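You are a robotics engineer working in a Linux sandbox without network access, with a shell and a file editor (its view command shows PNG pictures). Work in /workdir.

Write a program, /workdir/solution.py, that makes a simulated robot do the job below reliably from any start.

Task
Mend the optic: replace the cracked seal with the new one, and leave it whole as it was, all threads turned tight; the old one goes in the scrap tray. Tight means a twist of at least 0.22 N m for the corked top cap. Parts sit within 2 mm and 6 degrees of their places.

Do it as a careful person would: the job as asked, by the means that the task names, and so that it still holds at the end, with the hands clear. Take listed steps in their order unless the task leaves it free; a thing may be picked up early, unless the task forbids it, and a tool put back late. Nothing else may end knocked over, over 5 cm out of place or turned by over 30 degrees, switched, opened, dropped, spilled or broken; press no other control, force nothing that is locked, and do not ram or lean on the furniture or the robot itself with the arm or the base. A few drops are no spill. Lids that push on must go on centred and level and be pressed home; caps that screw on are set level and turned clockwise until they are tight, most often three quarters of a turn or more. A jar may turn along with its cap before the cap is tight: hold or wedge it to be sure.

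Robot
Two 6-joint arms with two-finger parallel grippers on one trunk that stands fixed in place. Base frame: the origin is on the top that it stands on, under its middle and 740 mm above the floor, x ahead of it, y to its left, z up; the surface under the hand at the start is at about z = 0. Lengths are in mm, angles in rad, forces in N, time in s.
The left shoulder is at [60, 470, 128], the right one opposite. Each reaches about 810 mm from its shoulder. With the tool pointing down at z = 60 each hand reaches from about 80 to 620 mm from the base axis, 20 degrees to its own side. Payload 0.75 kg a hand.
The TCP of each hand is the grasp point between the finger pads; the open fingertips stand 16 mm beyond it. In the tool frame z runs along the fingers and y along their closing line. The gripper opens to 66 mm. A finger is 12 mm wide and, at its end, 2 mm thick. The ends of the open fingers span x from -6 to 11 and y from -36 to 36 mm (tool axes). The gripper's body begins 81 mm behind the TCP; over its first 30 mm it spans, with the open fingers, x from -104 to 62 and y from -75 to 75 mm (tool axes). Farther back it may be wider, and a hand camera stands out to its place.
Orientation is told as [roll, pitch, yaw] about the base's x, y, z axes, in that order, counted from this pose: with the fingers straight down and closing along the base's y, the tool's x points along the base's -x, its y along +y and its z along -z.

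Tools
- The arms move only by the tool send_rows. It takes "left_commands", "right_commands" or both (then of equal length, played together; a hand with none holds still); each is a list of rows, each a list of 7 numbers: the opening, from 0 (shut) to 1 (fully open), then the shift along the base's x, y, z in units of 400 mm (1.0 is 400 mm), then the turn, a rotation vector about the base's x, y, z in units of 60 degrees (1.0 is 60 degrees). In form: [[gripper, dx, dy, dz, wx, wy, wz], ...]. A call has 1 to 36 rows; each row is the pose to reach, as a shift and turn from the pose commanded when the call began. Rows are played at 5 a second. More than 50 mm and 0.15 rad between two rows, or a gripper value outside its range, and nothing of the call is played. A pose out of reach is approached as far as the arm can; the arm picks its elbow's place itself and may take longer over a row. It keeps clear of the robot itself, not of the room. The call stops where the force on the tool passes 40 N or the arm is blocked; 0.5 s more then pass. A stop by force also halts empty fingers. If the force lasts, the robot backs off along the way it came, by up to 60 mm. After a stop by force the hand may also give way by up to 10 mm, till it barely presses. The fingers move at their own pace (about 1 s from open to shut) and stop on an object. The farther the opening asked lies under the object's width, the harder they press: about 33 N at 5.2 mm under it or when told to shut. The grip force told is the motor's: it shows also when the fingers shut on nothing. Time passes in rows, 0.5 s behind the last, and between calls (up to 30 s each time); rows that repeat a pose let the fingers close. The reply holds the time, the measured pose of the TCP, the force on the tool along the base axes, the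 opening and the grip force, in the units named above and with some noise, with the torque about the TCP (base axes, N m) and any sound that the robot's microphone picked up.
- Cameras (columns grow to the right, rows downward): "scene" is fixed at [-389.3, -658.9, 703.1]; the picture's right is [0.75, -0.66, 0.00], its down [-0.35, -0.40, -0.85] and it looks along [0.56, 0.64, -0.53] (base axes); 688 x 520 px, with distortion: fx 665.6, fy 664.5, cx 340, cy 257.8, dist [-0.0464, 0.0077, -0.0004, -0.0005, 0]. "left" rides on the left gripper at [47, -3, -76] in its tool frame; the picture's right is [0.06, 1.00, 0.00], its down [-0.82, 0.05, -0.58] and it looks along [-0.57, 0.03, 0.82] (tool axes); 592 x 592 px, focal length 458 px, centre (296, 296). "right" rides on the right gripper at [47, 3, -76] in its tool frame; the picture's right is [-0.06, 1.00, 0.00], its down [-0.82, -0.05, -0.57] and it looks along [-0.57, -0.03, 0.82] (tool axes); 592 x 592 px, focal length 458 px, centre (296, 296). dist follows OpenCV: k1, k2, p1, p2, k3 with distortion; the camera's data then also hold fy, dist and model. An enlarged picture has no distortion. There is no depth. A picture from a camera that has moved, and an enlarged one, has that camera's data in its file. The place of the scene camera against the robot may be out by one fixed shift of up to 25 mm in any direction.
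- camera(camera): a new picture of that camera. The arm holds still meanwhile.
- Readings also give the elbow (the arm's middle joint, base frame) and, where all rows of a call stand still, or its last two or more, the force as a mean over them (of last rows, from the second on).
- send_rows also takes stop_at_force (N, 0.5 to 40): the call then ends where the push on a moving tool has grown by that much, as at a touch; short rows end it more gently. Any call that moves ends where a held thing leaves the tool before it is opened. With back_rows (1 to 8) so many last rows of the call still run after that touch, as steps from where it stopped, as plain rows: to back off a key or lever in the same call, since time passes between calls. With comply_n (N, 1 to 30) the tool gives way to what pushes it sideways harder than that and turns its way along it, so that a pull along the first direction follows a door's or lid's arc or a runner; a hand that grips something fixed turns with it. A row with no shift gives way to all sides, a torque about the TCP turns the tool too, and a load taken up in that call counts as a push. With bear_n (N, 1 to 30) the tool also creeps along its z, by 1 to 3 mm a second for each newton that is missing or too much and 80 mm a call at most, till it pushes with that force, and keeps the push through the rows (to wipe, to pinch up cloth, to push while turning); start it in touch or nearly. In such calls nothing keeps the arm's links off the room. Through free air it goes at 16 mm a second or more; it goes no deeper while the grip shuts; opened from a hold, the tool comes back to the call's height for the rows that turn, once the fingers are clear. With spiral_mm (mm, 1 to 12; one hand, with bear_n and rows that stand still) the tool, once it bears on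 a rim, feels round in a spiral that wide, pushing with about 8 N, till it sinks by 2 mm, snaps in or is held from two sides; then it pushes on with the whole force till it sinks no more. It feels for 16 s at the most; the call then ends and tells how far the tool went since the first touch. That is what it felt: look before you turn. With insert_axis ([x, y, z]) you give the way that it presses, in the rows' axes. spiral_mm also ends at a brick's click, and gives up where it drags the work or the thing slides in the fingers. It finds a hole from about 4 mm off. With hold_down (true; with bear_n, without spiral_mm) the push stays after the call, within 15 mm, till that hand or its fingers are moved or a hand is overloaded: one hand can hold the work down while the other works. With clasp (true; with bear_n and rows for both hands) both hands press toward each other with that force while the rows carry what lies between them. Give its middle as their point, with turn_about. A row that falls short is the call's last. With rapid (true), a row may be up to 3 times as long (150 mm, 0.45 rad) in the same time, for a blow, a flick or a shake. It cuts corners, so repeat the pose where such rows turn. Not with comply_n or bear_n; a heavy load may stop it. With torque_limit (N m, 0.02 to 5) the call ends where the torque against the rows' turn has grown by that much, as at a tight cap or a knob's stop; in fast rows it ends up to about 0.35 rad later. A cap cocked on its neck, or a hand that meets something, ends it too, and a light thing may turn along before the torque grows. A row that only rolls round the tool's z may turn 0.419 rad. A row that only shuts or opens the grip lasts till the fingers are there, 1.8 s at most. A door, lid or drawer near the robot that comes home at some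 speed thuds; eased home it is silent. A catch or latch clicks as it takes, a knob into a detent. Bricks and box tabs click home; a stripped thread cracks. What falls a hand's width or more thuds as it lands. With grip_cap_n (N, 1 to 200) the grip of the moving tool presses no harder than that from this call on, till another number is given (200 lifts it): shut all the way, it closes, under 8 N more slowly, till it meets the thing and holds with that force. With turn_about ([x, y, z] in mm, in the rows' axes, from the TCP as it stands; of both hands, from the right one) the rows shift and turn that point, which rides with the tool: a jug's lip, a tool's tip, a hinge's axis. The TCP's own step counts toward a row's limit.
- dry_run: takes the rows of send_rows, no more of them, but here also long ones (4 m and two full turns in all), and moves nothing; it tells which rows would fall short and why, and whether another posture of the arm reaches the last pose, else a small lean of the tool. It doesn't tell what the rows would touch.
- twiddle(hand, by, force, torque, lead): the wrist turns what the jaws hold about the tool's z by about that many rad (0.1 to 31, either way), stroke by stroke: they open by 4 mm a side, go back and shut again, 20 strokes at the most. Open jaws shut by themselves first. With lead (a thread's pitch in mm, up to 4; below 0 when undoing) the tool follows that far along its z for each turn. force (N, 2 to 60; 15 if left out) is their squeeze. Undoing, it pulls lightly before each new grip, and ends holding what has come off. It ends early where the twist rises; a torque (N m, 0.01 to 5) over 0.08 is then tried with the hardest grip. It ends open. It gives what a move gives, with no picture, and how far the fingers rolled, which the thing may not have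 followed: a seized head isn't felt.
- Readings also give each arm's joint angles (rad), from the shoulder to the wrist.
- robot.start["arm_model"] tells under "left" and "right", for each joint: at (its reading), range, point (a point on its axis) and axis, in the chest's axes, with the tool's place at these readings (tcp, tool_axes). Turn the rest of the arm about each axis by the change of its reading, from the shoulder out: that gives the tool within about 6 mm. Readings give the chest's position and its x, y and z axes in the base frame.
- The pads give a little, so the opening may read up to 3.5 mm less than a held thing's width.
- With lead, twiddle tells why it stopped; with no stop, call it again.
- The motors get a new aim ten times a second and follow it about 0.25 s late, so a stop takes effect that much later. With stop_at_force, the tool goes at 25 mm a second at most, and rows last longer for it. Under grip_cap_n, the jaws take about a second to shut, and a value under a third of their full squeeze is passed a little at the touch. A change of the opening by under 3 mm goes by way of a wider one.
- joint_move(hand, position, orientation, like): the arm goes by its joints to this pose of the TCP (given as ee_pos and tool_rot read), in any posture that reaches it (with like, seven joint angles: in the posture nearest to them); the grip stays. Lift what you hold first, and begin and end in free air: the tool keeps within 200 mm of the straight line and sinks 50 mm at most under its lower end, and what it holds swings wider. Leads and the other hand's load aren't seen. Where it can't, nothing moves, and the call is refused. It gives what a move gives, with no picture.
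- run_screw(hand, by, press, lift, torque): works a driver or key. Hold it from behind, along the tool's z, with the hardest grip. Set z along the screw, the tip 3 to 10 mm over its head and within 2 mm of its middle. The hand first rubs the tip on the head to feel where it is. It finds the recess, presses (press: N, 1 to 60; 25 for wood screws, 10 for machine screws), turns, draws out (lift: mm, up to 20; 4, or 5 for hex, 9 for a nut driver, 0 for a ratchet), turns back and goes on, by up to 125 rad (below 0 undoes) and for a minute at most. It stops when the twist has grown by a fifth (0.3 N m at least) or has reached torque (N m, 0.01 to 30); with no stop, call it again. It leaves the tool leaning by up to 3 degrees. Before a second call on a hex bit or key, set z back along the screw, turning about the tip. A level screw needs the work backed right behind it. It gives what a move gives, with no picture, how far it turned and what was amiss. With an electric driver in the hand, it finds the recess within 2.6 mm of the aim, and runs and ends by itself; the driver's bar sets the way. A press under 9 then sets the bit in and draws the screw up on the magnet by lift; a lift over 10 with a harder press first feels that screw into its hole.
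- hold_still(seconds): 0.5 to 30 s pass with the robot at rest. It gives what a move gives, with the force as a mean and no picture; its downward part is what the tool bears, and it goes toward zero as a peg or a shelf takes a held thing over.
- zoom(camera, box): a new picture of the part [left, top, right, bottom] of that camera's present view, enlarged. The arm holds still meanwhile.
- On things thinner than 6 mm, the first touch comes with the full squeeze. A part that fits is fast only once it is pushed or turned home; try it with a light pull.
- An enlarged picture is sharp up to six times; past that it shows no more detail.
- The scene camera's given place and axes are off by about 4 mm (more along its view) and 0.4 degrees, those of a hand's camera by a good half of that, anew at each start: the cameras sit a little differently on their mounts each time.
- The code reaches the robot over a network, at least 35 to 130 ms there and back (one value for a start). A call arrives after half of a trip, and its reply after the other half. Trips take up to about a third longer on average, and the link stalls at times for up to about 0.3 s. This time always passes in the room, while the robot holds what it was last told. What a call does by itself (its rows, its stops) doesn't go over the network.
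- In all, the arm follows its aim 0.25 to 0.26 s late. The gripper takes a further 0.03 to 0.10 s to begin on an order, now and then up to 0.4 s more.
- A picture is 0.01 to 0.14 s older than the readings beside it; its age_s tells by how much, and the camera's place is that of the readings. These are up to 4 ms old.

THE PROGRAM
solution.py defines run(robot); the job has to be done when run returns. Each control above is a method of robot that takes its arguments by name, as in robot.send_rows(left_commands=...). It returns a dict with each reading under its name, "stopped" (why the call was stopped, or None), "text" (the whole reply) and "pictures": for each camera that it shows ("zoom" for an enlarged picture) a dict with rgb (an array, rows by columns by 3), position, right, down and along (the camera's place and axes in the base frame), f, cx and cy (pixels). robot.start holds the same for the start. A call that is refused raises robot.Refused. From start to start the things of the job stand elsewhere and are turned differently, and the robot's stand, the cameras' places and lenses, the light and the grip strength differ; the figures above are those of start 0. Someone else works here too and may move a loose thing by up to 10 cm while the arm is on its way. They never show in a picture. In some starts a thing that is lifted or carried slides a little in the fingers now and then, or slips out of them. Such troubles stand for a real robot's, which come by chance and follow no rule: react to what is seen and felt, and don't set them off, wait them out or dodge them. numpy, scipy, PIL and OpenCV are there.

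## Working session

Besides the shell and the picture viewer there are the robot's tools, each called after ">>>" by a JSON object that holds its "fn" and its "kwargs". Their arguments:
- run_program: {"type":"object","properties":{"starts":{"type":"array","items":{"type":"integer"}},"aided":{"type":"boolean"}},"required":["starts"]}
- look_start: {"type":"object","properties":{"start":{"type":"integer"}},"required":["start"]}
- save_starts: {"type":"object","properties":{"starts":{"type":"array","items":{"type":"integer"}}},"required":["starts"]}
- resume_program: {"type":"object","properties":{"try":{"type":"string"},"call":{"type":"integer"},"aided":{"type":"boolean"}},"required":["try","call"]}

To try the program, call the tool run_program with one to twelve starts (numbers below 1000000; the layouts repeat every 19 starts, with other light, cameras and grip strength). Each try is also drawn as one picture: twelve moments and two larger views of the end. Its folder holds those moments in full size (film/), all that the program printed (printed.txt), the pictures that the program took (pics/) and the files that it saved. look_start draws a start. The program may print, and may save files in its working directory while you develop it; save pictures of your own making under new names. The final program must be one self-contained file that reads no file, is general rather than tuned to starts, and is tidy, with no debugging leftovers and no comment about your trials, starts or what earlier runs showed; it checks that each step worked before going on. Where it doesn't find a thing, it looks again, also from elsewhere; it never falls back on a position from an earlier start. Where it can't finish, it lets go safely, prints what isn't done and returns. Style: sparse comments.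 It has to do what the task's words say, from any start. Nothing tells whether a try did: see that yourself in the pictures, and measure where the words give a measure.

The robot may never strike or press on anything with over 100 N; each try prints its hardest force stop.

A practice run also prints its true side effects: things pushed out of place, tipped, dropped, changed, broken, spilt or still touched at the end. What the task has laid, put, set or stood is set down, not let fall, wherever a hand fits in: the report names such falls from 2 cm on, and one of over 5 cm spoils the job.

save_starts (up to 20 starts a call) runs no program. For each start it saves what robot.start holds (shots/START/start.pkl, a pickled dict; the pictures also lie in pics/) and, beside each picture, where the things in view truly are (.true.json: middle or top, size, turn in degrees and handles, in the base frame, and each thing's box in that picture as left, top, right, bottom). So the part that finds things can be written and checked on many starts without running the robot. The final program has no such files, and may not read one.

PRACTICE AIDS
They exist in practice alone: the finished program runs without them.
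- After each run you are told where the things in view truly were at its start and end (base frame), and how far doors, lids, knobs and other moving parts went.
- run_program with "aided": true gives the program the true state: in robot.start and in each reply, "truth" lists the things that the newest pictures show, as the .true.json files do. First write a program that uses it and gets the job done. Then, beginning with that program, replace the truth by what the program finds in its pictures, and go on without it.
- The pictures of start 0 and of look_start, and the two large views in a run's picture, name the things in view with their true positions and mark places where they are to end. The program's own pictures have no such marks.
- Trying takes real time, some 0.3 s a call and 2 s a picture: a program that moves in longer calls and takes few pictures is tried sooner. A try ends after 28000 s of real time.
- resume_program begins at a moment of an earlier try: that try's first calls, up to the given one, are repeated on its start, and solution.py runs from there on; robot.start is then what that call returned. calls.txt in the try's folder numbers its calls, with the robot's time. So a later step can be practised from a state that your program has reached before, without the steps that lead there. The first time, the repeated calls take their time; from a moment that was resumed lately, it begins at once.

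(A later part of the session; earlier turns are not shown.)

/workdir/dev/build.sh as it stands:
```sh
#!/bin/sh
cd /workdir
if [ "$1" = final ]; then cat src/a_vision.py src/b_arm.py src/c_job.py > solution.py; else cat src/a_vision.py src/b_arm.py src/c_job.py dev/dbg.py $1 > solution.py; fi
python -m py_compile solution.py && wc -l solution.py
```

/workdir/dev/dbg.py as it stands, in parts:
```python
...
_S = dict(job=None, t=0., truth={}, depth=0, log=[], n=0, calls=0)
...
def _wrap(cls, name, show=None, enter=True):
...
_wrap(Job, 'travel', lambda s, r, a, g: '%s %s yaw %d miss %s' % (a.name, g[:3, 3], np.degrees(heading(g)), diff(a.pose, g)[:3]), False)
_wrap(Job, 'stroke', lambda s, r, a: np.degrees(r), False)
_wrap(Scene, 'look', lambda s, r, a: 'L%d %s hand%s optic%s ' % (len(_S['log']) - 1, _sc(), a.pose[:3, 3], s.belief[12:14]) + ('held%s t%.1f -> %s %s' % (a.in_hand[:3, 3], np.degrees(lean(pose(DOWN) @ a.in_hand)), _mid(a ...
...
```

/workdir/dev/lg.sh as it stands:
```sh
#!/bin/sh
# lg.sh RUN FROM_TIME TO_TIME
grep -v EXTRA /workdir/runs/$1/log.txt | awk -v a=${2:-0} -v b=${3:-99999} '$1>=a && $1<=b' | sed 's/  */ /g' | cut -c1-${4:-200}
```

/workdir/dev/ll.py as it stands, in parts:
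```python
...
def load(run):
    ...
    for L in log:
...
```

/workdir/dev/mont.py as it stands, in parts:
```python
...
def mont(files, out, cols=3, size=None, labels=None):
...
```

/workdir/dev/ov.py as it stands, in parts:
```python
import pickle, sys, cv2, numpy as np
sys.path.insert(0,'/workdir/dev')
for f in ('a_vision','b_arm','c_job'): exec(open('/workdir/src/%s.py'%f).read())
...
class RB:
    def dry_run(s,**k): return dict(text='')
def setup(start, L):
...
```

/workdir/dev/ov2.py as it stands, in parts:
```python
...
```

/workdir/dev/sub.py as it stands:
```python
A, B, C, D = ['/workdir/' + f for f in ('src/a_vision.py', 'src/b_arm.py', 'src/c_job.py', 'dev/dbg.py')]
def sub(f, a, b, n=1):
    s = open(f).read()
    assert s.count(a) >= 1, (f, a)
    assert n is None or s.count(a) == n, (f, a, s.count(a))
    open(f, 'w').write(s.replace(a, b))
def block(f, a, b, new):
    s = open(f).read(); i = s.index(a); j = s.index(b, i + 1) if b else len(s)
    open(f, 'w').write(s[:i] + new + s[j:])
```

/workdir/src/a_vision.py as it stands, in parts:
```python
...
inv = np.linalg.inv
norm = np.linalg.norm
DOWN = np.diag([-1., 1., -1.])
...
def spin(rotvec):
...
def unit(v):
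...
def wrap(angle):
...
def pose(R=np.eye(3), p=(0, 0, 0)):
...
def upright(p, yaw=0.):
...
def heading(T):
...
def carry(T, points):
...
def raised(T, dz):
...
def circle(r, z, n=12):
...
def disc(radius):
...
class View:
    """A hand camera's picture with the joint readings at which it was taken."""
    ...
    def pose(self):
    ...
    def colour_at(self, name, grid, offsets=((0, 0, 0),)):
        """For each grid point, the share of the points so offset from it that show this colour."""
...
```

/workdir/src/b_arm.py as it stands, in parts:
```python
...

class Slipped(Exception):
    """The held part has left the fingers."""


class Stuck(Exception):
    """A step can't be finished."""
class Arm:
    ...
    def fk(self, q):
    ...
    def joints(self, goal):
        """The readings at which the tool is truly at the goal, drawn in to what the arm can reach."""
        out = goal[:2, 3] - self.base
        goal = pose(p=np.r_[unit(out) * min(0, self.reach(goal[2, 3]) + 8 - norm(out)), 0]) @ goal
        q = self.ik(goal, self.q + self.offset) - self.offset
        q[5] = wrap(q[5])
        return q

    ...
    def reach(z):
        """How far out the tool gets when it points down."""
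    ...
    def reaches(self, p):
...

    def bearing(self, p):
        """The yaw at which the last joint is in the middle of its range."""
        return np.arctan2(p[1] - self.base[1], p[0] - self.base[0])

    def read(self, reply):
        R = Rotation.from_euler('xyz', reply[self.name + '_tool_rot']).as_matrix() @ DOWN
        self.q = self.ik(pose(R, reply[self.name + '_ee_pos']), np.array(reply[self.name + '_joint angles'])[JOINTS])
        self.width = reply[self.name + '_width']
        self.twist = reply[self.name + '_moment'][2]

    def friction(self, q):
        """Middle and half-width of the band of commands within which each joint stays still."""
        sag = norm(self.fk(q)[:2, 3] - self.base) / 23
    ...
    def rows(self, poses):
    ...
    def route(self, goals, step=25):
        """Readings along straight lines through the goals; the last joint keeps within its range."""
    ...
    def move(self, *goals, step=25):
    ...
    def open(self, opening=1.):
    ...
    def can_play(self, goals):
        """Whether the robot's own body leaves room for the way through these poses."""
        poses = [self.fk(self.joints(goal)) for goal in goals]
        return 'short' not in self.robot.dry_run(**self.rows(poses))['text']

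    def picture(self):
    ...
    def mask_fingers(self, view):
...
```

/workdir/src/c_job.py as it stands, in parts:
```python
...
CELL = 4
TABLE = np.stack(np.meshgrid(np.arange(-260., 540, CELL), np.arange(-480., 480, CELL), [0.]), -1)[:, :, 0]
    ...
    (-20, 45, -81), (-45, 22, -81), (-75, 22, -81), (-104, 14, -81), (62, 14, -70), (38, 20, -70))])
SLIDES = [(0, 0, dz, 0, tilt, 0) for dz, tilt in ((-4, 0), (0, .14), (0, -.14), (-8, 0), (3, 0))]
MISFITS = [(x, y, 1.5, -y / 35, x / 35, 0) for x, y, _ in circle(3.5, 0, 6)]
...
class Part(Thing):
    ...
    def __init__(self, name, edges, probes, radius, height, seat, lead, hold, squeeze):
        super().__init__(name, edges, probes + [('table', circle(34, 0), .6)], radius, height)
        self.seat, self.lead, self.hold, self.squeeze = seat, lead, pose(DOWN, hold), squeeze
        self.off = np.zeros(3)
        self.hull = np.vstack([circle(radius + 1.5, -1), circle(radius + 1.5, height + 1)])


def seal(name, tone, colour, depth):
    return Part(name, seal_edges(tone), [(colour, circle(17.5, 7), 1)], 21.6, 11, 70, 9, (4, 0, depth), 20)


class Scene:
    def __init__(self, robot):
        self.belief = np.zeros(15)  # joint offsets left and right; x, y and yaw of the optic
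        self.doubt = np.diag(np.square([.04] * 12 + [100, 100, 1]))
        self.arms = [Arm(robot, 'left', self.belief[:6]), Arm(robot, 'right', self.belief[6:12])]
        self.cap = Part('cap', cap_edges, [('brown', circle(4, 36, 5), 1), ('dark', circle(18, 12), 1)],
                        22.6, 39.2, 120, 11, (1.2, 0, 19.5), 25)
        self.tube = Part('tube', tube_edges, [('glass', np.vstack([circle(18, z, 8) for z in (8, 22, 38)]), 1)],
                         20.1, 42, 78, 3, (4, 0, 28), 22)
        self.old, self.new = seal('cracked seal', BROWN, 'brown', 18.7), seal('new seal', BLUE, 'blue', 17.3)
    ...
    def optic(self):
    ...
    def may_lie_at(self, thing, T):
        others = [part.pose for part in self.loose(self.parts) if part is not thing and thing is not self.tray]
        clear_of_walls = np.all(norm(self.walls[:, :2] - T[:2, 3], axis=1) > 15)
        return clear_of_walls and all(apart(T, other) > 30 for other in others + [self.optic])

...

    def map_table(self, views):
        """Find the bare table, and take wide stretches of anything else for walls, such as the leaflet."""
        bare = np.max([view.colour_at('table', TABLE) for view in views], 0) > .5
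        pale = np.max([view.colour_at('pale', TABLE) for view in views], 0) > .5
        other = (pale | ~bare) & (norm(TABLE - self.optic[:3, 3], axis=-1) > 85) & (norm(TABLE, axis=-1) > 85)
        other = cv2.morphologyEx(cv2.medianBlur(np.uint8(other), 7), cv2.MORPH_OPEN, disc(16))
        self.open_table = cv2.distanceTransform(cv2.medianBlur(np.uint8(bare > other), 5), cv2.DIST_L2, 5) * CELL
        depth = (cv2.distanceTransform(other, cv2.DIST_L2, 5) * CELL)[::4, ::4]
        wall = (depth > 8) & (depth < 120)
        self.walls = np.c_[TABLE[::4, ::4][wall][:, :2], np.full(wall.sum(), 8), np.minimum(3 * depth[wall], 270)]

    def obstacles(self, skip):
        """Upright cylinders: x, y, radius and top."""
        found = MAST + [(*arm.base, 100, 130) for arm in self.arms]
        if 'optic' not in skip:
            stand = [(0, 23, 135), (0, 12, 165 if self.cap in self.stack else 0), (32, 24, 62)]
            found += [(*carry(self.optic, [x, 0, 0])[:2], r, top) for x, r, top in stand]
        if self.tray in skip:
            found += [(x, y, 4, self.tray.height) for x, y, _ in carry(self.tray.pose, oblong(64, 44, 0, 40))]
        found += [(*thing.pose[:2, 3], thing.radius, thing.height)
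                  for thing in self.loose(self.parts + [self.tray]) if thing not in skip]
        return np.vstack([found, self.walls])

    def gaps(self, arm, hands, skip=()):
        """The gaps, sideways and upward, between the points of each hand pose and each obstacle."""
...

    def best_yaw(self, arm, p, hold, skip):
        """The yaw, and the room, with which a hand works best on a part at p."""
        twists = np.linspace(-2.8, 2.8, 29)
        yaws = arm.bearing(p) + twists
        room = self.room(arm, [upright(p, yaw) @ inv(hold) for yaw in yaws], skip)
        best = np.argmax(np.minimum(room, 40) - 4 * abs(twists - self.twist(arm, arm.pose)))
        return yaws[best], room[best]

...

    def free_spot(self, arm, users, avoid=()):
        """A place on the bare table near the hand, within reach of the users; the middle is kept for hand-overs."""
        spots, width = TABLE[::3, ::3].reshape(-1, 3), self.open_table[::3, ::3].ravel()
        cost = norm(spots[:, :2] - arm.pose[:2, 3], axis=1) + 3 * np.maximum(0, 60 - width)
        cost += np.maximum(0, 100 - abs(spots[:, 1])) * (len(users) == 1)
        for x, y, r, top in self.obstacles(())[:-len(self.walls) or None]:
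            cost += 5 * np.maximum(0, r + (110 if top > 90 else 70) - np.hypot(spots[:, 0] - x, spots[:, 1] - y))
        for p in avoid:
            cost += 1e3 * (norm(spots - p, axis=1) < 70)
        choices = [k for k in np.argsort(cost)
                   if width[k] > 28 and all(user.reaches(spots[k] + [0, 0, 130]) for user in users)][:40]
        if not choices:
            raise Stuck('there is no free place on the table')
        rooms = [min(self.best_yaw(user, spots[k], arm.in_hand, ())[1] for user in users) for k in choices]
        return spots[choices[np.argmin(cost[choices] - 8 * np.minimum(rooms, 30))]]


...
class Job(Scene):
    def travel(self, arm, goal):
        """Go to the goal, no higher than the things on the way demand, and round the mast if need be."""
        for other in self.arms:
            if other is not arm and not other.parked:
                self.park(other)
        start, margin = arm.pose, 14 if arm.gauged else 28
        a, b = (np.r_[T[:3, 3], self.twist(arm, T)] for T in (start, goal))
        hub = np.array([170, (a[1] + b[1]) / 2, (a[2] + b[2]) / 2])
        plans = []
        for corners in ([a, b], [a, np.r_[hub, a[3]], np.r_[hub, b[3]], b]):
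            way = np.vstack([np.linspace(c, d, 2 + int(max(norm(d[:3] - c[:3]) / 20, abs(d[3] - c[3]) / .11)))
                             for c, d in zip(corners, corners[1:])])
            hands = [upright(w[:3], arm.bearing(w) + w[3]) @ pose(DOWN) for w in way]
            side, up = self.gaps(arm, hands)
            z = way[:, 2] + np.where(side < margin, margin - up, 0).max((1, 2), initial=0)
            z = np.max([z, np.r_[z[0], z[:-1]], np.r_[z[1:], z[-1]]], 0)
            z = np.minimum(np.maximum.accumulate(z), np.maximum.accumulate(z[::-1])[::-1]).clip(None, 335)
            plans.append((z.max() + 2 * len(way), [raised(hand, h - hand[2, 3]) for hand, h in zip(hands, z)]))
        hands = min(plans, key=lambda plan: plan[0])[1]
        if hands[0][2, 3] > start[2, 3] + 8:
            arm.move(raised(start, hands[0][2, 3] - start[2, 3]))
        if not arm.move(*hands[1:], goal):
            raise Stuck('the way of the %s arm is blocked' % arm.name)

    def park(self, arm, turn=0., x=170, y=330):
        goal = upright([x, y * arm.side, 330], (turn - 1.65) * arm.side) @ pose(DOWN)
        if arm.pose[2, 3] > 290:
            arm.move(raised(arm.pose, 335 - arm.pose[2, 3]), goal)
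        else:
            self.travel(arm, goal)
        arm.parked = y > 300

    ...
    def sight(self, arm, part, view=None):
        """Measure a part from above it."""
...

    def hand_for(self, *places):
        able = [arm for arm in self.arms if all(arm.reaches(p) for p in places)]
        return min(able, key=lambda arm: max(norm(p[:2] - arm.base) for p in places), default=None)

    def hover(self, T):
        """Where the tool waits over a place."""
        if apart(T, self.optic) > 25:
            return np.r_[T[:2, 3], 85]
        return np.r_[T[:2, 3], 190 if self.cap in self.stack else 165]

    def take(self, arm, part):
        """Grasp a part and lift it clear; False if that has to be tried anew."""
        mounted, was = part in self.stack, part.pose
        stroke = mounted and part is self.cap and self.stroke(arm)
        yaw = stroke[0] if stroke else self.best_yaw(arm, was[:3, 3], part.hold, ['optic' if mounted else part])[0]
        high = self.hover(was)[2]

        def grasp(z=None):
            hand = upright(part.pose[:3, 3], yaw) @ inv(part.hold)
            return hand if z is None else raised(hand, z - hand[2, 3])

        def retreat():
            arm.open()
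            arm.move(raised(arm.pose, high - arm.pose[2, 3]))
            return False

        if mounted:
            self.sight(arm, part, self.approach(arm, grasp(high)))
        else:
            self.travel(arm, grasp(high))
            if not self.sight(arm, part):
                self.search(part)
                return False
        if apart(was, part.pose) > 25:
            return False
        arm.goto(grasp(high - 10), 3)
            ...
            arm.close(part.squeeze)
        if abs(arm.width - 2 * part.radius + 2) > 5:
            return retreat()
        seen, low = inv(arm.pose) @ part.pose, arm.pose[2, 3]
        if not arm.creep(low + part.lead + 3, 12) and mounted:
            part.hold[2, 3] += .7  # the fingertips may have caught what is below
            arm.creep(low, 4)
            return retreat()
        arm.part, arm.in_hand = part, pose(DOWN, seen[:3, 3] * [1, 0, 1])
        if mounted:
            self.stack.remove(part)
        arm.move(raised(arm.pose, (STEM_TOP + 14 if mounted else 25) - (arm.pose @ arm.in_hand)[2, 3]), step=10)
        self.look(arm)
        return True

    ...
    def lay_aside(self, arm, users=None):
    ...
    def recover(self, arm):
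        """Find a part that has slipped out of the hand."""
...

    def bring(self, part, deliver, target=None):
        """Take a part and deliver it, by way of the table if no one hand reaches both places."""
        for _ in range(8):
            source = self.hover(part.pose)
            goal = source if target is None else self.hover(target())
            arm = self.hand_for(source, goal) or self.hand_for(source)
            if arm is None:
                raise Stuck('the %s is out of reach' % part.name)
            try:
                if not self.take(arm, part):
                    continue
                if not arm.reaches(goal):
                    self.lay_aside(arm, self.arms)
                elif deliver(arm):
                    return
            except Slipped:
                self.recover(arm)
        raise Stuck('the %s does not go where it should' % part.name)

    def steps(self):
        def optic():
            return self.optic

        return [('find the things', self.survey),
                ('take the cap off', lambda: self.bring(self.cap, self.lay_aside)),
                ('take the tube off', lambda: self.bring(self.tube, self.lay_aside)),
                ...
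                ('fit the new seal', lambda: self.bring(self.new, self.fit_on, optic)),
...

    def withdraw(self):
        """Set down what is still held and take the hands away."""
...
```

```bash
cd /workdir/runs/028_start13 && cat dry.txt; sed 's/^[^)]*) [^ ]* [^ ]* //; s/[0-9.-]\+/N/g' texts.txt | cut -c1-330 | sort | uniq -c | sort -rn | head -6; grep "left (31, 44) 0 " texts.txt | cut -c1-420 | head -4
```

```text
left (31, 44)
   0.0     .    .    .    .    .    .    .    .    .    .    .    .    .
   0.3     .    .    .    .    .    .    .    .    .    .    .   39   66
   0.6     .    .    .    .    .    .    .    .    .    .    .    .    .
  -0.3     .    .    .    .    .    .    .    .    .    .    .    .    .
  -0.6     .    .    .    .    . -120    .    .    .    .    .    .    .
left (56, 0)
   0.0     .    .    .    .    .    .    .    .    .    .    .    .    .
   0.3     .    .    .    .    .    .    .    .    .  -10   16    .    .
   0.6     .    .    .    .    .    .    .    .    .  -10   16    .    .
  -0.3     .    .    .    .    .    .    .    .    .    .    .    .    .
  -0.6     .    .    . -170    .    .    .    .    .    .    .    .    .
left (0, 56)
   0.0     .    .    .    .    .    .    .    .    .    .    .    .    .
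   0.3   101    .    .    .    .    .    .    .    .    .    .    .    .
   0.6   101    .    .    .    .    .    .    .    .    .    .    .    .
  -0.3     .    .    .    .    .    .    .    .    .    .    .    .    .
  -0.6     .    .    .    .    .    .  -98    .    .    .    .    .    .
left (-38, 42)
   0.0     .    .    .    .    .    .    .    .    .    .    .    .    .
   0.3     .  123    .    .    .    .    .    .    .    .    .    .    .
   0.6     .  123    .    .    .    .    .    .    .    .    .    .    .
  -0.3     .    .    .    .    .    .    .    .    .    .    .    .    .
  -0.6     .    .    .    .    .    .    .    .    .    .    .    .    .
left (75, 10)
   0.0     .    .    .    .    .    .    .    .    .    .    .    .    .
   0.3     .    .    .    .    .    .    .    .  -34   -7   18   45    .
   0.6     .    .    .    .    .    .    .    .  -34   -7   18   45    .
  -0.3     .    .  164 -168 -141    .    .    .    .    .    .    .    .
  -0.6     .    .  164 -168 -141    .    .    .    .    .    .    .    .
left (25, 72)
   0.0     .    .    .    .    .    .    .    .    .    .    .    .    .
   0.3   104    .    .    .    .    .    .    .    .    .    .   38   65
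   0.6   104    .    .    .    .    .    .    .    .    .    .   38    .
  -0.3     .    .    .    .    .    .    .    .    .    .    .    .    .
  -0.6     .    .    .    . -148 -121  -95  -68    .    .    .    .    .
left (-20, 75)
   0.0     .    .    .    .    .    .    .    .    .    .    .    .    .
   0.3    98  124    .    .    .    .    .    .    .    .    .    .   58
   0.6    98  124  151    .    .    .    .    .    .    .    .    .    .
  -0.3     .    .    .    .    .    .    .    .  -47    .    .    .    .
  -0.6     .    .    .    .    .    . -101  -74  -47    .    .    .    .
right (-3, -366)
   0.0     .    .    .    .    .    .    .    .    .    .    .    .    .
   0.3     .    .    .    .    .    .  121    .    .    .    .    .    .
   0.6     .    .    .    .    .    .  121    .    .    .    .    .    .
  -0.3     .    .    .    .    .    .    .    .    .    .    .    .    .
  -0.6     .    .    .    .    .    .    .    .    .    .    .    .    .
right (60, -355)
   0.0     .    .    .    .    .    .    .    .    .    .    .    .    .
   0.3     .    .    .    .    .    .   89    .    .    .    .    .    .
   0.6     .    .    .    .    .   63   89    .    .    .    .    .    .
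  -0.3     .    .    .    .    .    .    .    .    .    .    .    .    .
  -0.6     .    .    .    .    .    .    .    .    .    .    .    . -109
right (150, -400)
   0.0     .    .    .    .    .    .    .    .    .    .    .    .    .
   0.3     .    .    .    .    .    .    .    .    .    .    .    .    .
   0.6     .    .    .    .    .    .   37    .    .    .    .    .    .
  -0.3     .    .    .    .    .    .    .    .    .    .    .    .    .
  -0.6     .    .    .    .    .    .    .    .    .    .    .    .    .
right (31, 44)
   0.0     .    .    .    .    .    .    .    .    .    .    .    .    .
   0.3     .    .    .    .    .    .    .    .    .    .    .    .    .
   0.6     .    .    .    .    .    .    .    .    .    .    .    .    .
  -0.3     .    .    .    .    .    .    .    .    .    .    .    .    .
  -0.6     .    .    .    .    .    .    .    .    .    .    .    .    .
right (0, -340)
   0.0     .    .    .    .    .    .  114    .    .    .    .    .    .
   0.3     .    .    .    .    .   88  114  141    .    .    .    .    .
   0.6     .    .    .    .   61   88  114  141  168    .    .    .    .
  -0.3     .    .    .    .    .    .    .    .    .    .    .    .    .
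  -0.6   -45  -18    .    .    .    .    .    .    .    .    . -111    .
    205 left hand would fall short: row N (row N: the arm would meet the robot's body; short by N mm and N rad; no clear posture reaches the last pose from here)
    187 right hand would fall short: row N (row N: the arm would meet the robot's body; short by N mm and N rad; no clear posture reaches the last pose from here)
     88 left hand would fall short: row N, N (row N: the arm would meet the robot's body; short by N mm and N rad; no clear posture reaches the last pose from here)
     65 every row is in reach
     48 right hand would fall short: row N, N (row N: the arm would meet the robot's body; short by N mm and N rad; no clear posture reaches the last pose from here)
     44 left hand would fall short: row N (row N: the arm would meet the robot's body; short by N mm and N rad; no clear posture reaches the last pose from here; it does with the tool turned by [N, N, N] rad about the base axes)
left (31, 44) 0 -2.8 left hand would fall short: row 9 (row 9: the arm would meet the robot's body; short by 55.0 mm and 0.07 rad; no clear posture reaches the last pose from here)
left (31, 44) 0 -2.33 left hand would fall short: row 9 (row 9: the arm would meet the robot's body; short by 76.0 mm and 0.07 rad; no clear posture reaches the last pose from here)
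left (31, 44) 0 -1.87 left hand would fall short: row 9 (row 9: the arm would meet the robot's body; short by 75.0 mm and 0.052 rad; no clear posture reaches the last pose from here)
left (31, 44) 0 -1.4 left hand would fall short: row 8, 9 (row 8: the arm would meet the robot's body; short by 23.0 mm and 0.052 rad; no clear posture reaches the last pose from here)
```

```bash
cd /workdir && cp -r src /tmp/src_027 && cat > /tmp/e.py <<'E'
import sys; sys.path.insert(0,'/workdir/dev')
from sub import *
# arm
sub(B, '''class Slipped(Exception):''', '''def plumb(T):
    """Where the tool would be if it hung straight down from the wrist."""
    return carry(T, [0, 0, -203]) - [0, 0, 203]


def backed(T, distance):
    return T @ pose(p=(0, 0, -distance))


class Slipped(Exception):''')
sub(B, '''        out = goal[:2, 3] - self.base
        goal = pose(p=np.r_[unit(out) * min(0, self.reach(goal[2, 3]) + 8 - norm(out)), 0]) @ goal
''', '''        p = plumb(goal)
        out = p[:2] - self.base
        goal = pose(p=np.r_[unit(out) * min(0, self.reach(p[2]) + 8 - norm(out)), 0]) @ goal
''')
sub(B, '''    def bearing(self, p):
        """The yaw at which the last joint is in the middle of its range."""
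        return np.arctan2(p[1] - self.base[1], p[0] - self.base[0])
''', '''    def bearing(self, p):
        """The yaw at which the last joint is in the middle of its range."""
        return np.arctan2(p[1] - self.base[1], p[0] - self.base[0])

    def polar(self, T):
        """Bearing, distance and height of a tool pose, its twist from that bearing and its pitch."""
        p = T[:3, 3]
        return np.r_[self.bearing(p), norm(p[:2] - self.base), p[2], wrap(heading(T) - self.bearing(p)), np.arcsin(T[2, 0])]

    def of_polar(self, bearing, distance, z, twist, pitch):
        return upright([*self.base, z], bearing) @ upright([distance, 0, 0], twist) @ pose(DOWN @ spin([0, pitch, 0]))
''')
sub(B, '''        poses = [self.fk(self.joints(goal)) for goal in goals]
        return 'short' not in self.robot.dry_run(**self.rows(poses))['text']
''', '''        path = self.route(goals)
        poses = [self.fk(q) for q in path[::-(len(path) // 20 + 1)][::-1]]
        return 'short' not in self.robot.dry_run(**self.rows(poses))['text']
''')
# scene
sub(C, '''        self.hull = np.vstack([circle(radius + 1.5, -1), circle(radius + 1.5, height + 1)])
''', '''        self.hull = np.vstack([circle(radius + 1.5, -1), circle(radius + 1.5, height + 1)])

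    def held(self, pitch):
        """Its place in a hand that is pitched about its fingertips."""
        tip = np.array([self.hold[0, 3], 0, 16])
        return pose(spin([0, -pitch, 0]), tip + [-4 * pitch, 0, 2.5 * abs(pitch)]) @ pose(p=-tip) @ self.hold
''')
block(C, "    def map_table(", "    def obstacles(", '''    def map_table(self, views):
        """Find the bare table and the leaflet, and take wide stretches of anything else for walls."""
        bare, pale = (np.max([view.colour_at(name, TABLE) for view in views], 0) > .5 for name in ('table', 'pale'))
        other = ~bare & (norm(TABLE - self.optic[:3, 3], axis=-1) > 85) & (norm(TABLE, axis=-1) > 85)
        other = cv2.morphologyEx(cv2.medianBlur(np.uint8(other), 7), cv2.MORPH_OPEN, disc(16))
        top = 3 * depth_map(other)
        x, y, _ = np.moveaxis(carry(inv(find_leaflet(bare, pale)), TABLE), -1, 0)
        top = np.where((abs(x) < 212) & (y > 0) & (y < 200), 25 + 1.4 * y, top * (top < 360))
        self.open_table = depth_map(cv2.medianBlur(np.uint8(bare & (top == 0)), 5))
        wall = top[::4, ::4] > 24
        self.walls = np.c_[TABLE[::4, ::4][wall][:, :2], np.full(wall.sum(), 10), top[::4, ::4][wall].clip(None, 270)]

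''')
sub(C, '''class Scene:
''', '''def depth_map(mask):
    return cv2.distanceTransform(mask, cv2.DIST_L2, 5) * CELL


def find_leaflet(bare, pale):
    """The middle of the edge from which the leaflet leans back, along its y; bare table lies on three sides."""
    evidence = np.float32(pale & ~bare) - bare
    around = np.stack(np.meshgrid(*[np.arange(-280., 281, CELL)] * 2), -1)
    matches = []
    for yaw in np.arange(90) * np.pi / 45:
        x, y = np.moveaxis(around @ spin([0, 0, yaw])[:2, :2], -1, 0)
        inside = np.minimum(y, 210 - abs(x))
        outline = np.sign(inside) * (abs(inside) < 25) * (y < 150)
        score = cv2.filter2D(evidence, -1, outline, borderType=cv2.BORDER_CONSTANT)
        matches.append((score.max(), upright(TABLE.reshape(-1, 3)[score.argmax()], yaw)))
    return max(matches, key=lambda match: match[0])[1]


class Scene:
''')
block(C, "    def best_yaw(", "    def free_spot(", '''    def rate_yaws(self, arm, p, hold, skip):
        """The yaws with which a hand can work on a part at p, each with its room and its merit."""
        twists = np.linspace(-2.8, 2.8, 29)
        yaws = arm.bearing(p) + twists
        room = self.room(arm, [upright(p, yaw) @ inv(hold) for yaw in yaws], skip)
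        return list(zip(yaws, room, np.minimum(room, 40) - 4 * abs(twists - arm.polar(arm.pose)[3])))

    def best_yaw(self, arm, p, hold, skip):
        return max(self.rate_yaws(arm, p, hold, skip), key=lambda rating: rating[2])[:2]

''')
block(C, "    def travel(", "    def park(", '''    def plan_way(self, arm, goal):
        """Poses on to the goal, no higher than the things on the way demand, and round the mast if need be."""
        for other in self.arms:
            if other is not arm and not other.parked:
                self.park(other)
        # a pitched hand comes and goes along its fingers
        start, end = (backed(T, 110 * (abs(T[2, 0]) > .2)) for T in (arm.pose, goal))
        a, b = arm.polar(start), arm.polar(end)
        hub = arm.polar(pose(p=[170, *(start + end)[1:3, 3] / 2]))[:3]
        plans, margin = [], 14 if arm.gauged else 28
        for corners in ([a, b], [a, np.r_[hub, a[3:]], np.r_[hub, b[3:]], b]):
            way = np.vstack([np.linspace(c, d, 2 + int(max(abs(d - c) * [c[1] / 18, .055, .055, 9, 9])))
                             for c, d in zip(corners, corners[1:])])
            side, up = self.gaps(arm, [arm.of_polar(*w) for w in way])
            need = way[:, 2] + np.where(side < margin, margin - up, 0).max((1, 2), initial=0)
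            z = np.max([need, np.r_[need[0], need[:-1]], np.r_[need[1:], need[-1]]], 0)
            way[:, 2] = np.minimum(np.maximum.accumulate(z), np.maximum.accumulate(z[::-1])[::-1]).clip(None, 335)
            plans.append((way[:, 2].max() + 2 * len(way) + 20 * np.sum(need > 335), way))
        way = min(plans, key=lambda plan: plan[0])[1]
        return [start, raised(start, way[0, 2] - a[2]), *(arm.of_polar(*w) for w in way[1:]), end, goal]

    def travel(self, arm, goal):
        way = self.plan_way(arm, goal)
        if way[1][2, 3] > arm.pose[2, 3] + 8:
            arm.move(*way[:2])
        if not arm.move(*way[2:]):
            raise Stuck('the way of the %s arm is blocked' % arm.name)

''')
block(C, "    def hand_for(", "    def hover(", "")
block(C, "    def take(", "        if mounted:\n            self.sight(arm, part, self.approach", '''    def plan_grasp(self, part, goal):
        """The arm, yaw and pitch with which to take a part; the hand is pitched only in a tight corner."""
        p, mounted = part.pose[:3, 3], part in self.stack
        rise = self.hover(part.pose)[2] - p[2] - part.hold[2, 3]
        options = []
        for arm in self.arms:
            handicap = 30 * (not arm.reaches(goal)) + max(norm(place[:2] - arm.base) for place in (p, goal)) / 4
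            for pitch, cost in PITCHES[:1 if mounted else None]:
                for yaw, room, merit in self.rate_yaws(arm, p, part.held(pitch), ['optic' if mounted else part]):
                    hand = upright(p, yaw) @ inv(part.held(pitch))
                    if arm.reaches(plumb(backed(hand, rise))):
                        options.append((handicap + cost - merit, arm, yaw, pitch, room, hand))
        for _, arm, yaw, pitch, room, hand in sorted(options, key=lambda option: option[0]):
            roomy = room > 30 and norm(p[:2] - arm.base) > 230
            if roomy or arm.can_play(self.plan_way(arm, backed(hand, rise)) + [hand]):
                return arm, yaw, pitch
        raise Stuck('the %s is out of reach' % part.name)

    def take(self, arm, part, yaw, pitch):
        """Grasp a part and lift it clear; False if that has to be tried anew."""
        mounted, was, hold = part in self.stack, part.pose, part.held(pitch)
        stroke = mounted and part is self.cap and self.stroke(arm)
        yaw, high = stroke[0] if stroke else yaw, self.hover(was)[2]

        def grasp(z=None):
            hand = upright(part.pose[:3, 3], yaw) @ inv(hold)
            return hand if z is None else backed(hand, z - hand[2, 3])

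        def retreat():
            arm.open()
            arm.move(backed(arm.pose, high - arm.pose[2, 3]))
            return False

''')
sub(C, "pose(DOWN, seen[:3, 3] * [1, 0, 1])", "pose(hold[:3, :3], seen[:3, 3] * [1, 0, 1])")
block(C, "    def bring(", "    def steps(", '''    def bring(self, part, deliver, target=None):
        """Take a part and deliver it, by way of the table if it needs the other hand or a straight grip."""
        for _ in range(10):
            goal = self.hover(part.pose if target is None else target())
            arm, yaw, pitch = self.plan_grasp(part, goal)
            try:
                if not self.take(arm, part, yaw, pitch):
                    continue
                if target and not arm.reaches(goal):
                    self.lay_aside(arm, self.arms)
                elif pitch:
                    self.lay_aside(arm)
                elif deliver(arm):
                    return
            except Slipped:
                self.recover(arm)
        raise Stuck('the %s does not go where it should' % part.name)

''')
sub(C, "SLIDES = [", "PITCHES = [(0, 0), (.3, 28), (.55, 34), (-.5, 40)]\nSLIDES = [")
sub(D, "_wrap(Job, 'stroke',", "_wrap(Job, 'plan_grasp', lambda s, r, *a: '%s yaw %d pitch %.2f' % (r[0].name, np.degrees(r[1]), r[2]), False)\n_wrap(Arm, 'can_play', lambda s, r, *a: _S['reply']['text'][:150], False)\n_wrap(Job, 'stroke',")
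E
python /tmp/e.py && grep -n "twist" src/*.py | cut -c1-150; cat > dev/t15.py <<'E'
import sys,glob,os,time; sys.path.insert(0,'/workdir/dev')
from ov import *
ims=[];labs=[]
for run in [os.path.basename(d) for p in sys.argv[1:] for d in sorted(glob.glob('runs/%s*'%p))]:
    start,log=load(run)
    j,a,v=setup(start,log[6]); views=[]
    for L in log[:6]:
        a=j.arms[L['arm']=='right']; a.q=L['q']; a.mount=L['mount']; a.width=L['width']; views.append(a.mask_fingers(View(a,L['pic'])))
    t0=time.time(); j.map_table(views); dt=time.time()-t0
    im=np.zeros(TABLE.shape,np.uint8); im[...,1]=np.clip(j.open_table*3+60*(j.open_table>0),0,255); im=cv2.resize(im,None,fx=2,fy=2)
    px=lambda p:(int((p[0]+260)/2),int((p[1]+480)/2))
    for c in j.obstacles(()): cv2.circle(im,px(c),int(c[2]/2),(255-min(255,int(c[3])),0,min(255,int(c[3]))),-1 if c[2]<11 else 1)
    t=[l['truth']['leaflet'] for l in log if 'leaflet' in l['truth']]
    if t: cv2.polylines(im,[np.int32([px(p) for p in carry(upright(t[0]['centre'],np.radians(t[0]['yaw'])),[[210,96,0],[210,-96,0],[-210,-96,0],[-210,96,0]])])],1,(0,255,255),2)
    ims.append(im[::-1].copy()); labs.append(run[-2:])
print(dt)
mont(ims,'dev/m.png',7,(225,270),labs)
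E
python dev/t15.py 027 026
```

```text
src/b_arm.py:99:        """Bearing, distance and height of a tool pose, its twist from that bearing and its pitch."""
src/b_arm.py:103:    def of_polar(self, bearing, distance, z, twist, pitch):
src/b_arm.py:104:        return upright([*self.base, z], bearing) @ upright([distance, 0, 0], twist) @ pose(DOWN @ spin([0, pitch, 0]))
src/b_arm.py:110:        self.twist = reply[self.name + '_moment'][2]
src/c_job.py:237:        twists = np.linspace(-2.8, 2.8, 29)
src/c_job.py:238:        yaws = arm.bearing(p) + twists
src/c_job.py:240:        return list(zip(yaws, room, np.minimum(room, 40) - 4 * abs(twists - arm.polar(arm.pose)[3])))
src/c_job.py:574:            tight = (not free or arm.twist > drag + .15) and self.tighten(arm, drag + TIGHT)
src/c_job.py:575:            drag = drag if turns or not free else arm.twist
src/c_job.py:584:    def tighten(self, arm, twist):
src/c_job.py:585:        """Turn on in small steps till the cap bears this twist."""
src/c_job.py:588:            if arm.twist > twist or abs(arm.q[5]) > 2.97:
src/c_job.py:590:            arm.roll(np.clip((twist + .08 - arm.twist) / 2, .04, .12))
src/c_job.py:591:        return arm.twist > twist
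0.5274662971496582
```

View /workdir/dev/m.png

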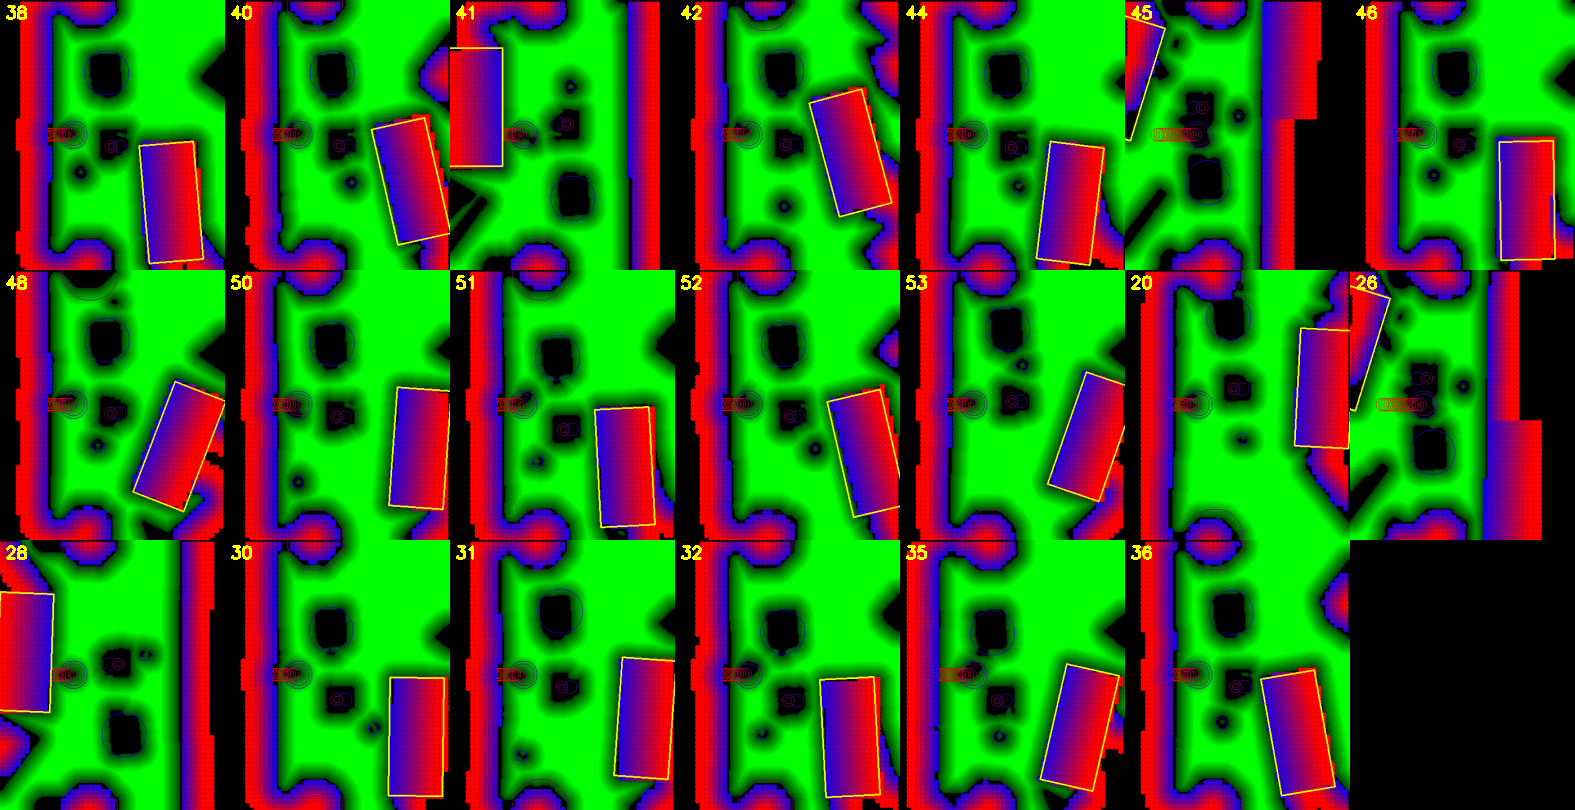

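```bash
cd /workdir && cat > /tmp/e.py <<'E'
import sys; sys.path.insert(0,'/workdir/dev')
from sub import *
sub(C, "        clear_of_walls = np.all(norm(self.walls[:, :2] - T[:2, 3], axis=1) > 15)\n        return clear_of_walls and all(", "        on_wall = np.any((norm(self.walls[:, :2] - T[:2, 3], axis=1) < 12) & (self.walls[:, 3] > 55))\n        return not on_wall and all(")
E
python /tmp/e.py; cat > dev/res.sh <<'E'
#!/bin/sh
# res.sh RUN LOOK FIRST_STEP LAST_STEP : dev build that restores the state at that look; resume at the call it prints
cd /workdir
cat > /tmp/res.py <<X

def _run(robot):
    start, log = pickle.load(open('/workdir/runs/$1/log.pkl', 'rb'))
    now = robot.start; robot.start = start
    j = Job(robot); L = log[$2]; j.belief[:] = log[6]['belief']; views = []
    for l in log[:6]:
        a = j.arms[l['arm'] == 'right']; a.q, a.mount, a.width = l['q'], l['mount'], l['width']
        views.append(a.mask_fingers(View(a, dict(l['pic'], rgb=cv2.imdecode(l['pic']['rgb'], 1)))))
    j.map_table(views); j.belief[:] = L['belief']; j.doubt = np.diag(np.square([.01] * 12 + [4, 4, .01]))
    P = {p.name: p for p in j.parts + [j.tray]}
    for n, T in L['poses'].items(): P[n].pose = T
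    j.stack = [P[n] for n in L['stack']]; j.whole = L['whole']
    for a in j.arms:
        a.read(now); a.command = a.fk(a.q + a.friction(a.q)[0]); a.parked = a.pose[2, 3] > 310
    try:
        for name, step in j.steps()[$3:$4 + 1]: step()
        print('done')
    except Stuck as e: print('Stuck', e)
    j.withdraw()
X
dev/build.sh /tmp/res.py
python - <<Y
import pickle; print('call', pickle.load(open('/workdir/runs/$1/log.pkl','rb'))[1][$2]['call'])
Y
E
chmod +x dev/res.sh; dev/res.sh 027_start51 24 3 3; sed -n 190,193p runs/027_start51/calls.txt | cut -c1-100
```

```text
1335 solution.py
call 192
190 335.3 s send_rows
191 337.3 s send_rows
192 337.5 s camera
193 339.1 s send_rows
```

>>> {"fn": "resume_program", "kwargs": {"try": "027_start51", "call": 191, "aided": true}}

```text
start 51: the program ran to its end; ended at 753 s after 263 calls; force stops 1, the hardest at 40 N; side effects: none; picture: runs/029_start51/film.png
truly, at the start (base frame, mm): seal middle [49.0, -205.0, 6.0], turned 100.0 degrees; sight tube middle [140.0, -90.0, 99.0], turned -90.0 degrees; corked top cap middle [140.0, -90.0, 140.0], turned -90.0 degrees; cracked seal middle [140.0, -90.0, 76.0], turned -90.0 degrees; scrap tray top [120.0, 160.0, 4.0], turned -86.0 degrees; leaflet middle [362.0, -221.0, 133.0], turned -87.0 degrees
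truly, at the end (base frame, mm): seal middle [49.0, -205.0, 6.0], turned 100.0 degrees; sight tube middle [189.0, 39.0, 21.0], turned -138.0 degrees; corked top cap middle [193.0, -216.0, 20.0], turned 39.0 degrees; cracked seal middle [30.0, 30.0, 6.0], turned -169.0 degrees; scrap tray top [120.0, 160.0, 4.0], turned -86.0 degrees; leaflet middle [362.0, -221.0, 133.0], turned -87.0 degrees; scrap tray middle [120.0, 160.0, 14.0], turned -86.0 degrees
Stuck the cracked seal does not go where it should
```

```bash
cd /workdir && dev/lg.sh 029_start51 0 470 175 | grep -v "=look L[1-6] \|=sight" | head -70
```

```text
 0.0 c0 bring cracked seal 
 0.0 c1 =can_play True every row is in reach
 0.0 c1 =plan_grasp left yaw -116 pitch 0.00
 0.0 c1 take left cracked seal -2.0363604750405315 0
 340.8 c2 =travel left [117.8 26.1 85. ] yaw -116 miss [ 0.2 -2.1 0.8]
 340.8 c3 =look L0 [] hand[118. 24. 85.8] optic[142.4 -90. ] 
 340.8 c3 =find False cracked seal [0.0, 0.06] [119.6 29.6 3.1] t0.0 TRUE[32. 46. 6.] t0
 340.8 c3 search cracked seal
 351.1 c6 =travel left [170. 330. 330.] yaw -94 miss [-1. -1.4 0.1]
 367.0 c18 =find True cracked seal [0.67, 0.64, 0.23, 0.32, 0.39, 0.43] [33.9 45.1 6. ] t0.0 TRUE[32. 46. 6.] t0
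 367.0 c18 =search 
 367.0 c18 =take False 
 367.0 c19 =can_play False left hand would fall short: row 16, 17 (row 16: the arm would meet the robot's body; short by 19.0 mm and 0.0 rad; no clear posture reaches the last
 367.0 c20 =can_play False left hand would fall short: row 18, 19 (row 18: the arm would meet the robot's body; short by 32.0 mm and 0.0 rad; no clear posture reaches the last
 367.0 c21 =can_play False left hand would fall short: row 15, 16 (row 15: the arm would meet the robot's body; short by 28.0 mm and 0.0 rad; no clear posture reaches the last
 367.0 c22 =can_play False left hand would fall short: row 13, 14, 15, 16 (row 13: joint 6 at its end (1 is at the shoulder); short by 3.0 mm and 0.401 rad; no clear posture r
 367.0 c23 =can_play False left hand would fall short: row 15, 16 (row 15: the arm would meet the robot's body; short by 26.0 mm and 0.0 rad; no clear posture reaches the last
 367.0 c24 =can_play False left hand would fall short: row 17 (row 17: the arm would meet the robot's body; short by 42.0 mm and 0.0 rad; no clear posture reaches the last pos
 367.0 c25 =can_play False left hand would fall short: row 15, 16, 17, 18 (row 15: the arm would meet the robot's body; short by 39.0 mm and 0.0 rad; no clear posture reaches 
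 367.0 c26 =can_play False left hand would fall short: row 18, 19 (row 18: the arm would meet the robot's body; short by 35.0 mm and 0.0 rad; no clear posture reaches the last
 367.0 c27 =can_play False left hand would fall short: row 17 (row 17: the arm would meet the robot's body; short by 62.0 mm and 0.0 rad; no clear posture reaches the last pos
 367.0 c28 =can_play False left hand would fall short: row 12, 13, 14 (row 12: the arm would meet the robot's body; short by 16.0 mm and 0.0 rad; no clear posture reaches the 
 367.0 c29 =can_play False left hand would fall short: row 13, 14 (row 13: the arm would meet the robot's body; short by 37.0 mm and 0.0 rad; no clear posture reaches the last
 367.0 c30 =can_play False left hand would fall short: row 13, 14, 15 (row 13: the arm would meet the robot's body; short by 34.0 mm and 0.0 rad; no clear posture reaches the 
 367.0 c31 =can_play False left hand would fall short: row 12, 13, 14 (row 12: the arm would meet the robot's body; short by 19.0 mm and 0.0 rad; no clear posture reaches the 
 367.0 c32 =can_play False left hand would fall short: row 18, 19, 20 (row 18: the arm would meet the robot's body; short by 46.0 mm and 0.0 rad; no clear posture reaches the 
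 367.0 c33 =can_play False left hand would fall short: row 17, 18, 19 (row 17: the arm would meet the robot's body; short by 57.0 mm and 0.0 rad; no clear posture reaches the 
 367.0 c34 =can_play False left hand would fall short: row 14 (row 14: the arm would meet the robot's body; short by 37.0 mm and 0.0 rad; no clear posture reaches the last pos
 367.0 c35 =can_play False left hand would fall short: row 14, 15, 16 (row 14: the arm would meet the robot's body; short by 40.0 mm and 0.0 rad; no clear posture reaches the 
 367.0 c36 =can_play False left hand would fall short: row 18 (row 18: the arm would meet the robot's body; short by 39.0 mm and 0.0 rad; no clear posture reaches the last pos
 367.0 c37 =can_play False left hand would fall short: row 17 (row 17: the arm would meet the robot's body; short by 40.0 mm and 0.0 rad; no clear posture reaches the last pos
 367.0 c38 =can_play True every row is in reach
 367.0 c38 =plan_grasp left yaw 44 pitch 0.30
 367.0 c38 take left cracked seal 0.7679477106853856 0.3
 388.5 c41 =travel left [53.6 64. 82. ] yaw 44 miss [ 1.2 -0.5 -2.2]
 388.5 c42 =look L7 [] hand[54.8 63.6 79.8] optic[142.4 -90. ] 
 388.5 c42 =find True cracked seal [0.62, 0.62] [30.4 49.5 4.9] t0.0 TRUE[32. 46. 6.] t0
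 390.3 c43 =goto True [-0.4 -0.9 0.4 0. 0. -0.1]
 401.2 c51 =goto False [-10.4 38.5 16.4 10.4 2.9 -3.2]
 401.2 c52 =look L8 [] hand[25.7 88.9 33.7] optic[142.4 -90. ] 
 401.2 c52 =find False cracked seal [0.44] [30.4 49.5 4.9] t0.0 TRUE[30. 30. 6.] t0
 404.6 c54 =take False 
 404.6 c55 =can_play False left hand would fall short: row 16 (row 16: the arm would meet the robot's body; short by 43.0 mm and 0.0 rad; no clear posture reaches the last pos
 404.6 c56 =can_play False left hand would fall short: row 14, 15 (row 14: the arm would meet the robot's body; short by 13.0 mm and 0.0 rad; no clear posture reaches the last
 404.6 c57 =can_play False left hand would fall short: row 12, 13 (row 12: the arm would meet the robot's body; short by 23.0 mm and 0.0 rad; no clear posture reaches the last
 404.6 c58 =can_play False left hand would fall short: row 13, 14, 15 (row 13: the arm would meet the robot's body; short by 12.0 mm and 0.0 rad; no clear posture reaches the 
 404.6 c59 =can_play False left hand would fall short: row 13, 14 (row 13: the arm would meet the robot's body; short by 18.0 mm and 0.0 rad; no clear posture reaches the last
 404.6 c60 =can_play False left hand would fall short: row 12, 13 (row 12: the arm would meet the robot's body; short by 21.0 mm and 0.0 rad; no clear posture reaches the last
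 404.6 c61 =can_play False left hand would fall short: row 14 (row 14: the arm would meet the robot's body; short by 35.0 mm and 0.0 rad; no clear posture reaches the last pos
 404.6 c62 =can_play False left hand would fall short: row 11, 12, 13, 14 (row 11: the arm would meet the robot's body; short by 7.0 mm and 0.0 rad; no clear posture reaches t
 404.6 c63 =can_play False left hand would fall short: row 15 (row 15: the arm would meet the robot's body; short by 46.0 mm and 0.0 rad; no clear posture reaches the last pos
 404.6 c64 =can_play False left hand would fall short: row 12, 13, 14 (row 12: the arm would meet the robot's body; short by 59.0 mm and 0.0 rad; no clear posture reaches the 
 404.6 c65 =can_play False left hand would fall short: row 11, 12, 13, 14, 15, 16, 17, 18 (row 11: joint 6 at its end (1 is at the shoulder); short by 1.0 mm and 1.71 rad; no 
 404.6 c66 =can_play False left hand would fall short: row 11, 12, 13, 14 (row 11: the arm would meet the robot's body; short by 13.0 mm and 0.0 rad; no clear posture reaches 
 404.6 c67 =can_play True every row is in reach
 404.6 c67 =plan_grasp left yaw 43 pitch 0.30
 404.6 c67 take left cracked seal 0.7589155063148318 0.3
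 414.5 c69 =travel left [50.4 68.6 82. ] yaw 43 miss [-3.8 23.4 2.6]
 414.5 c70 =look L9 [] hand[46.7 92. 84.6] optic[142.4 -90. ] 
 414.5 c70 =find True cracked seal [0.68, 0.68] [29. 34. 4.9] t0.0 TRUE[30. 30. 6.] t0
 424.0 c76 =goto True [-1.1 2.6 0.2 0.7 0.5 -0.4]
 436.1 c84 =goto False [-18.1 66.6 9.8 18.9 5.1 -5.2]
 436.1 c85 =look L10 [] hand[ 16.5 103. 27.1] optic[142.4 -90. ] 
 436.1 c85 =find False cracked seal [0.22] [29. 34. 4.9] t0.0 TRUE[30. 30. 6.] t0
 439.8 c87 =take False 
 439.8 c88 =can_play True every row is in reach
 439.8 c88 =plan_grasp left yaw 43 pitch 0.30
 439.8 c88 take left cracked seal 0.7582033154059427 0.3
 447.9 c91 =travel left [49. 53. 82.] yaw 43 miss [-6.2 39.2 10.6]
 447.9 c92 =look L11 [] hand[42.8 92.2 92.6] optic[142.4 -90. ] 
```

```bash
cd /workdir && python dev/ov2.py 029_start51:7 029_start51:8 029_start51:9; grep STOPPED runs/029_start51/log.txt | cut -c1-200; python - <<'E'
import pickle,numpy as np
s=pickle.load(open('/workdir/shots/0/start.pkl','rb')); print({k:np.round(v,2).tolist() for k,v in s['arm_model']['left'].items() if k in('range','at')})
E
```

```text
 718.6 c248     STOPPED stopped in row 8 (left hand): the force on the tool passed its limit at 40 N (the readings are from after the stop); the commanded pose is now the measured one
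{'at': [1.06, 0.41, 0.0, 0.71, 0.0, 2.03, 1.05], 'range': [[-3.05, 3.05], [-1.82, 1.22], [0.0, 0.0], [0.03, 3.11], [-3.05, 3.05], [-1.83, 2.2], [-3.05, 3.05]]}Traceback (most recent call last):
  File "/workdir/dev/ov2.py", line 6, in <module>
    j,a,v=setup(start,L); box,k=((146,40,446,340),2) if z else ((0,0,592,592),1); im=crop(L,box,k,.8); o=box[:2]
          ~~~~~^^^^^^^^^
  File "/workdir/dev/ov.py", line 10, in setup
    r=RB(); r.start=start; j=Job(r); j.belief[:]=L['belief']; a=j.arms[L['arm']=='right']; a.q=L['q']; a.mount=L['mount']; a.width=L['width']
                             ~~~^^^
  File "<string>", line 68, in __init__
  File "<string>", line 39, in __init__
KeyError: 'left'
```

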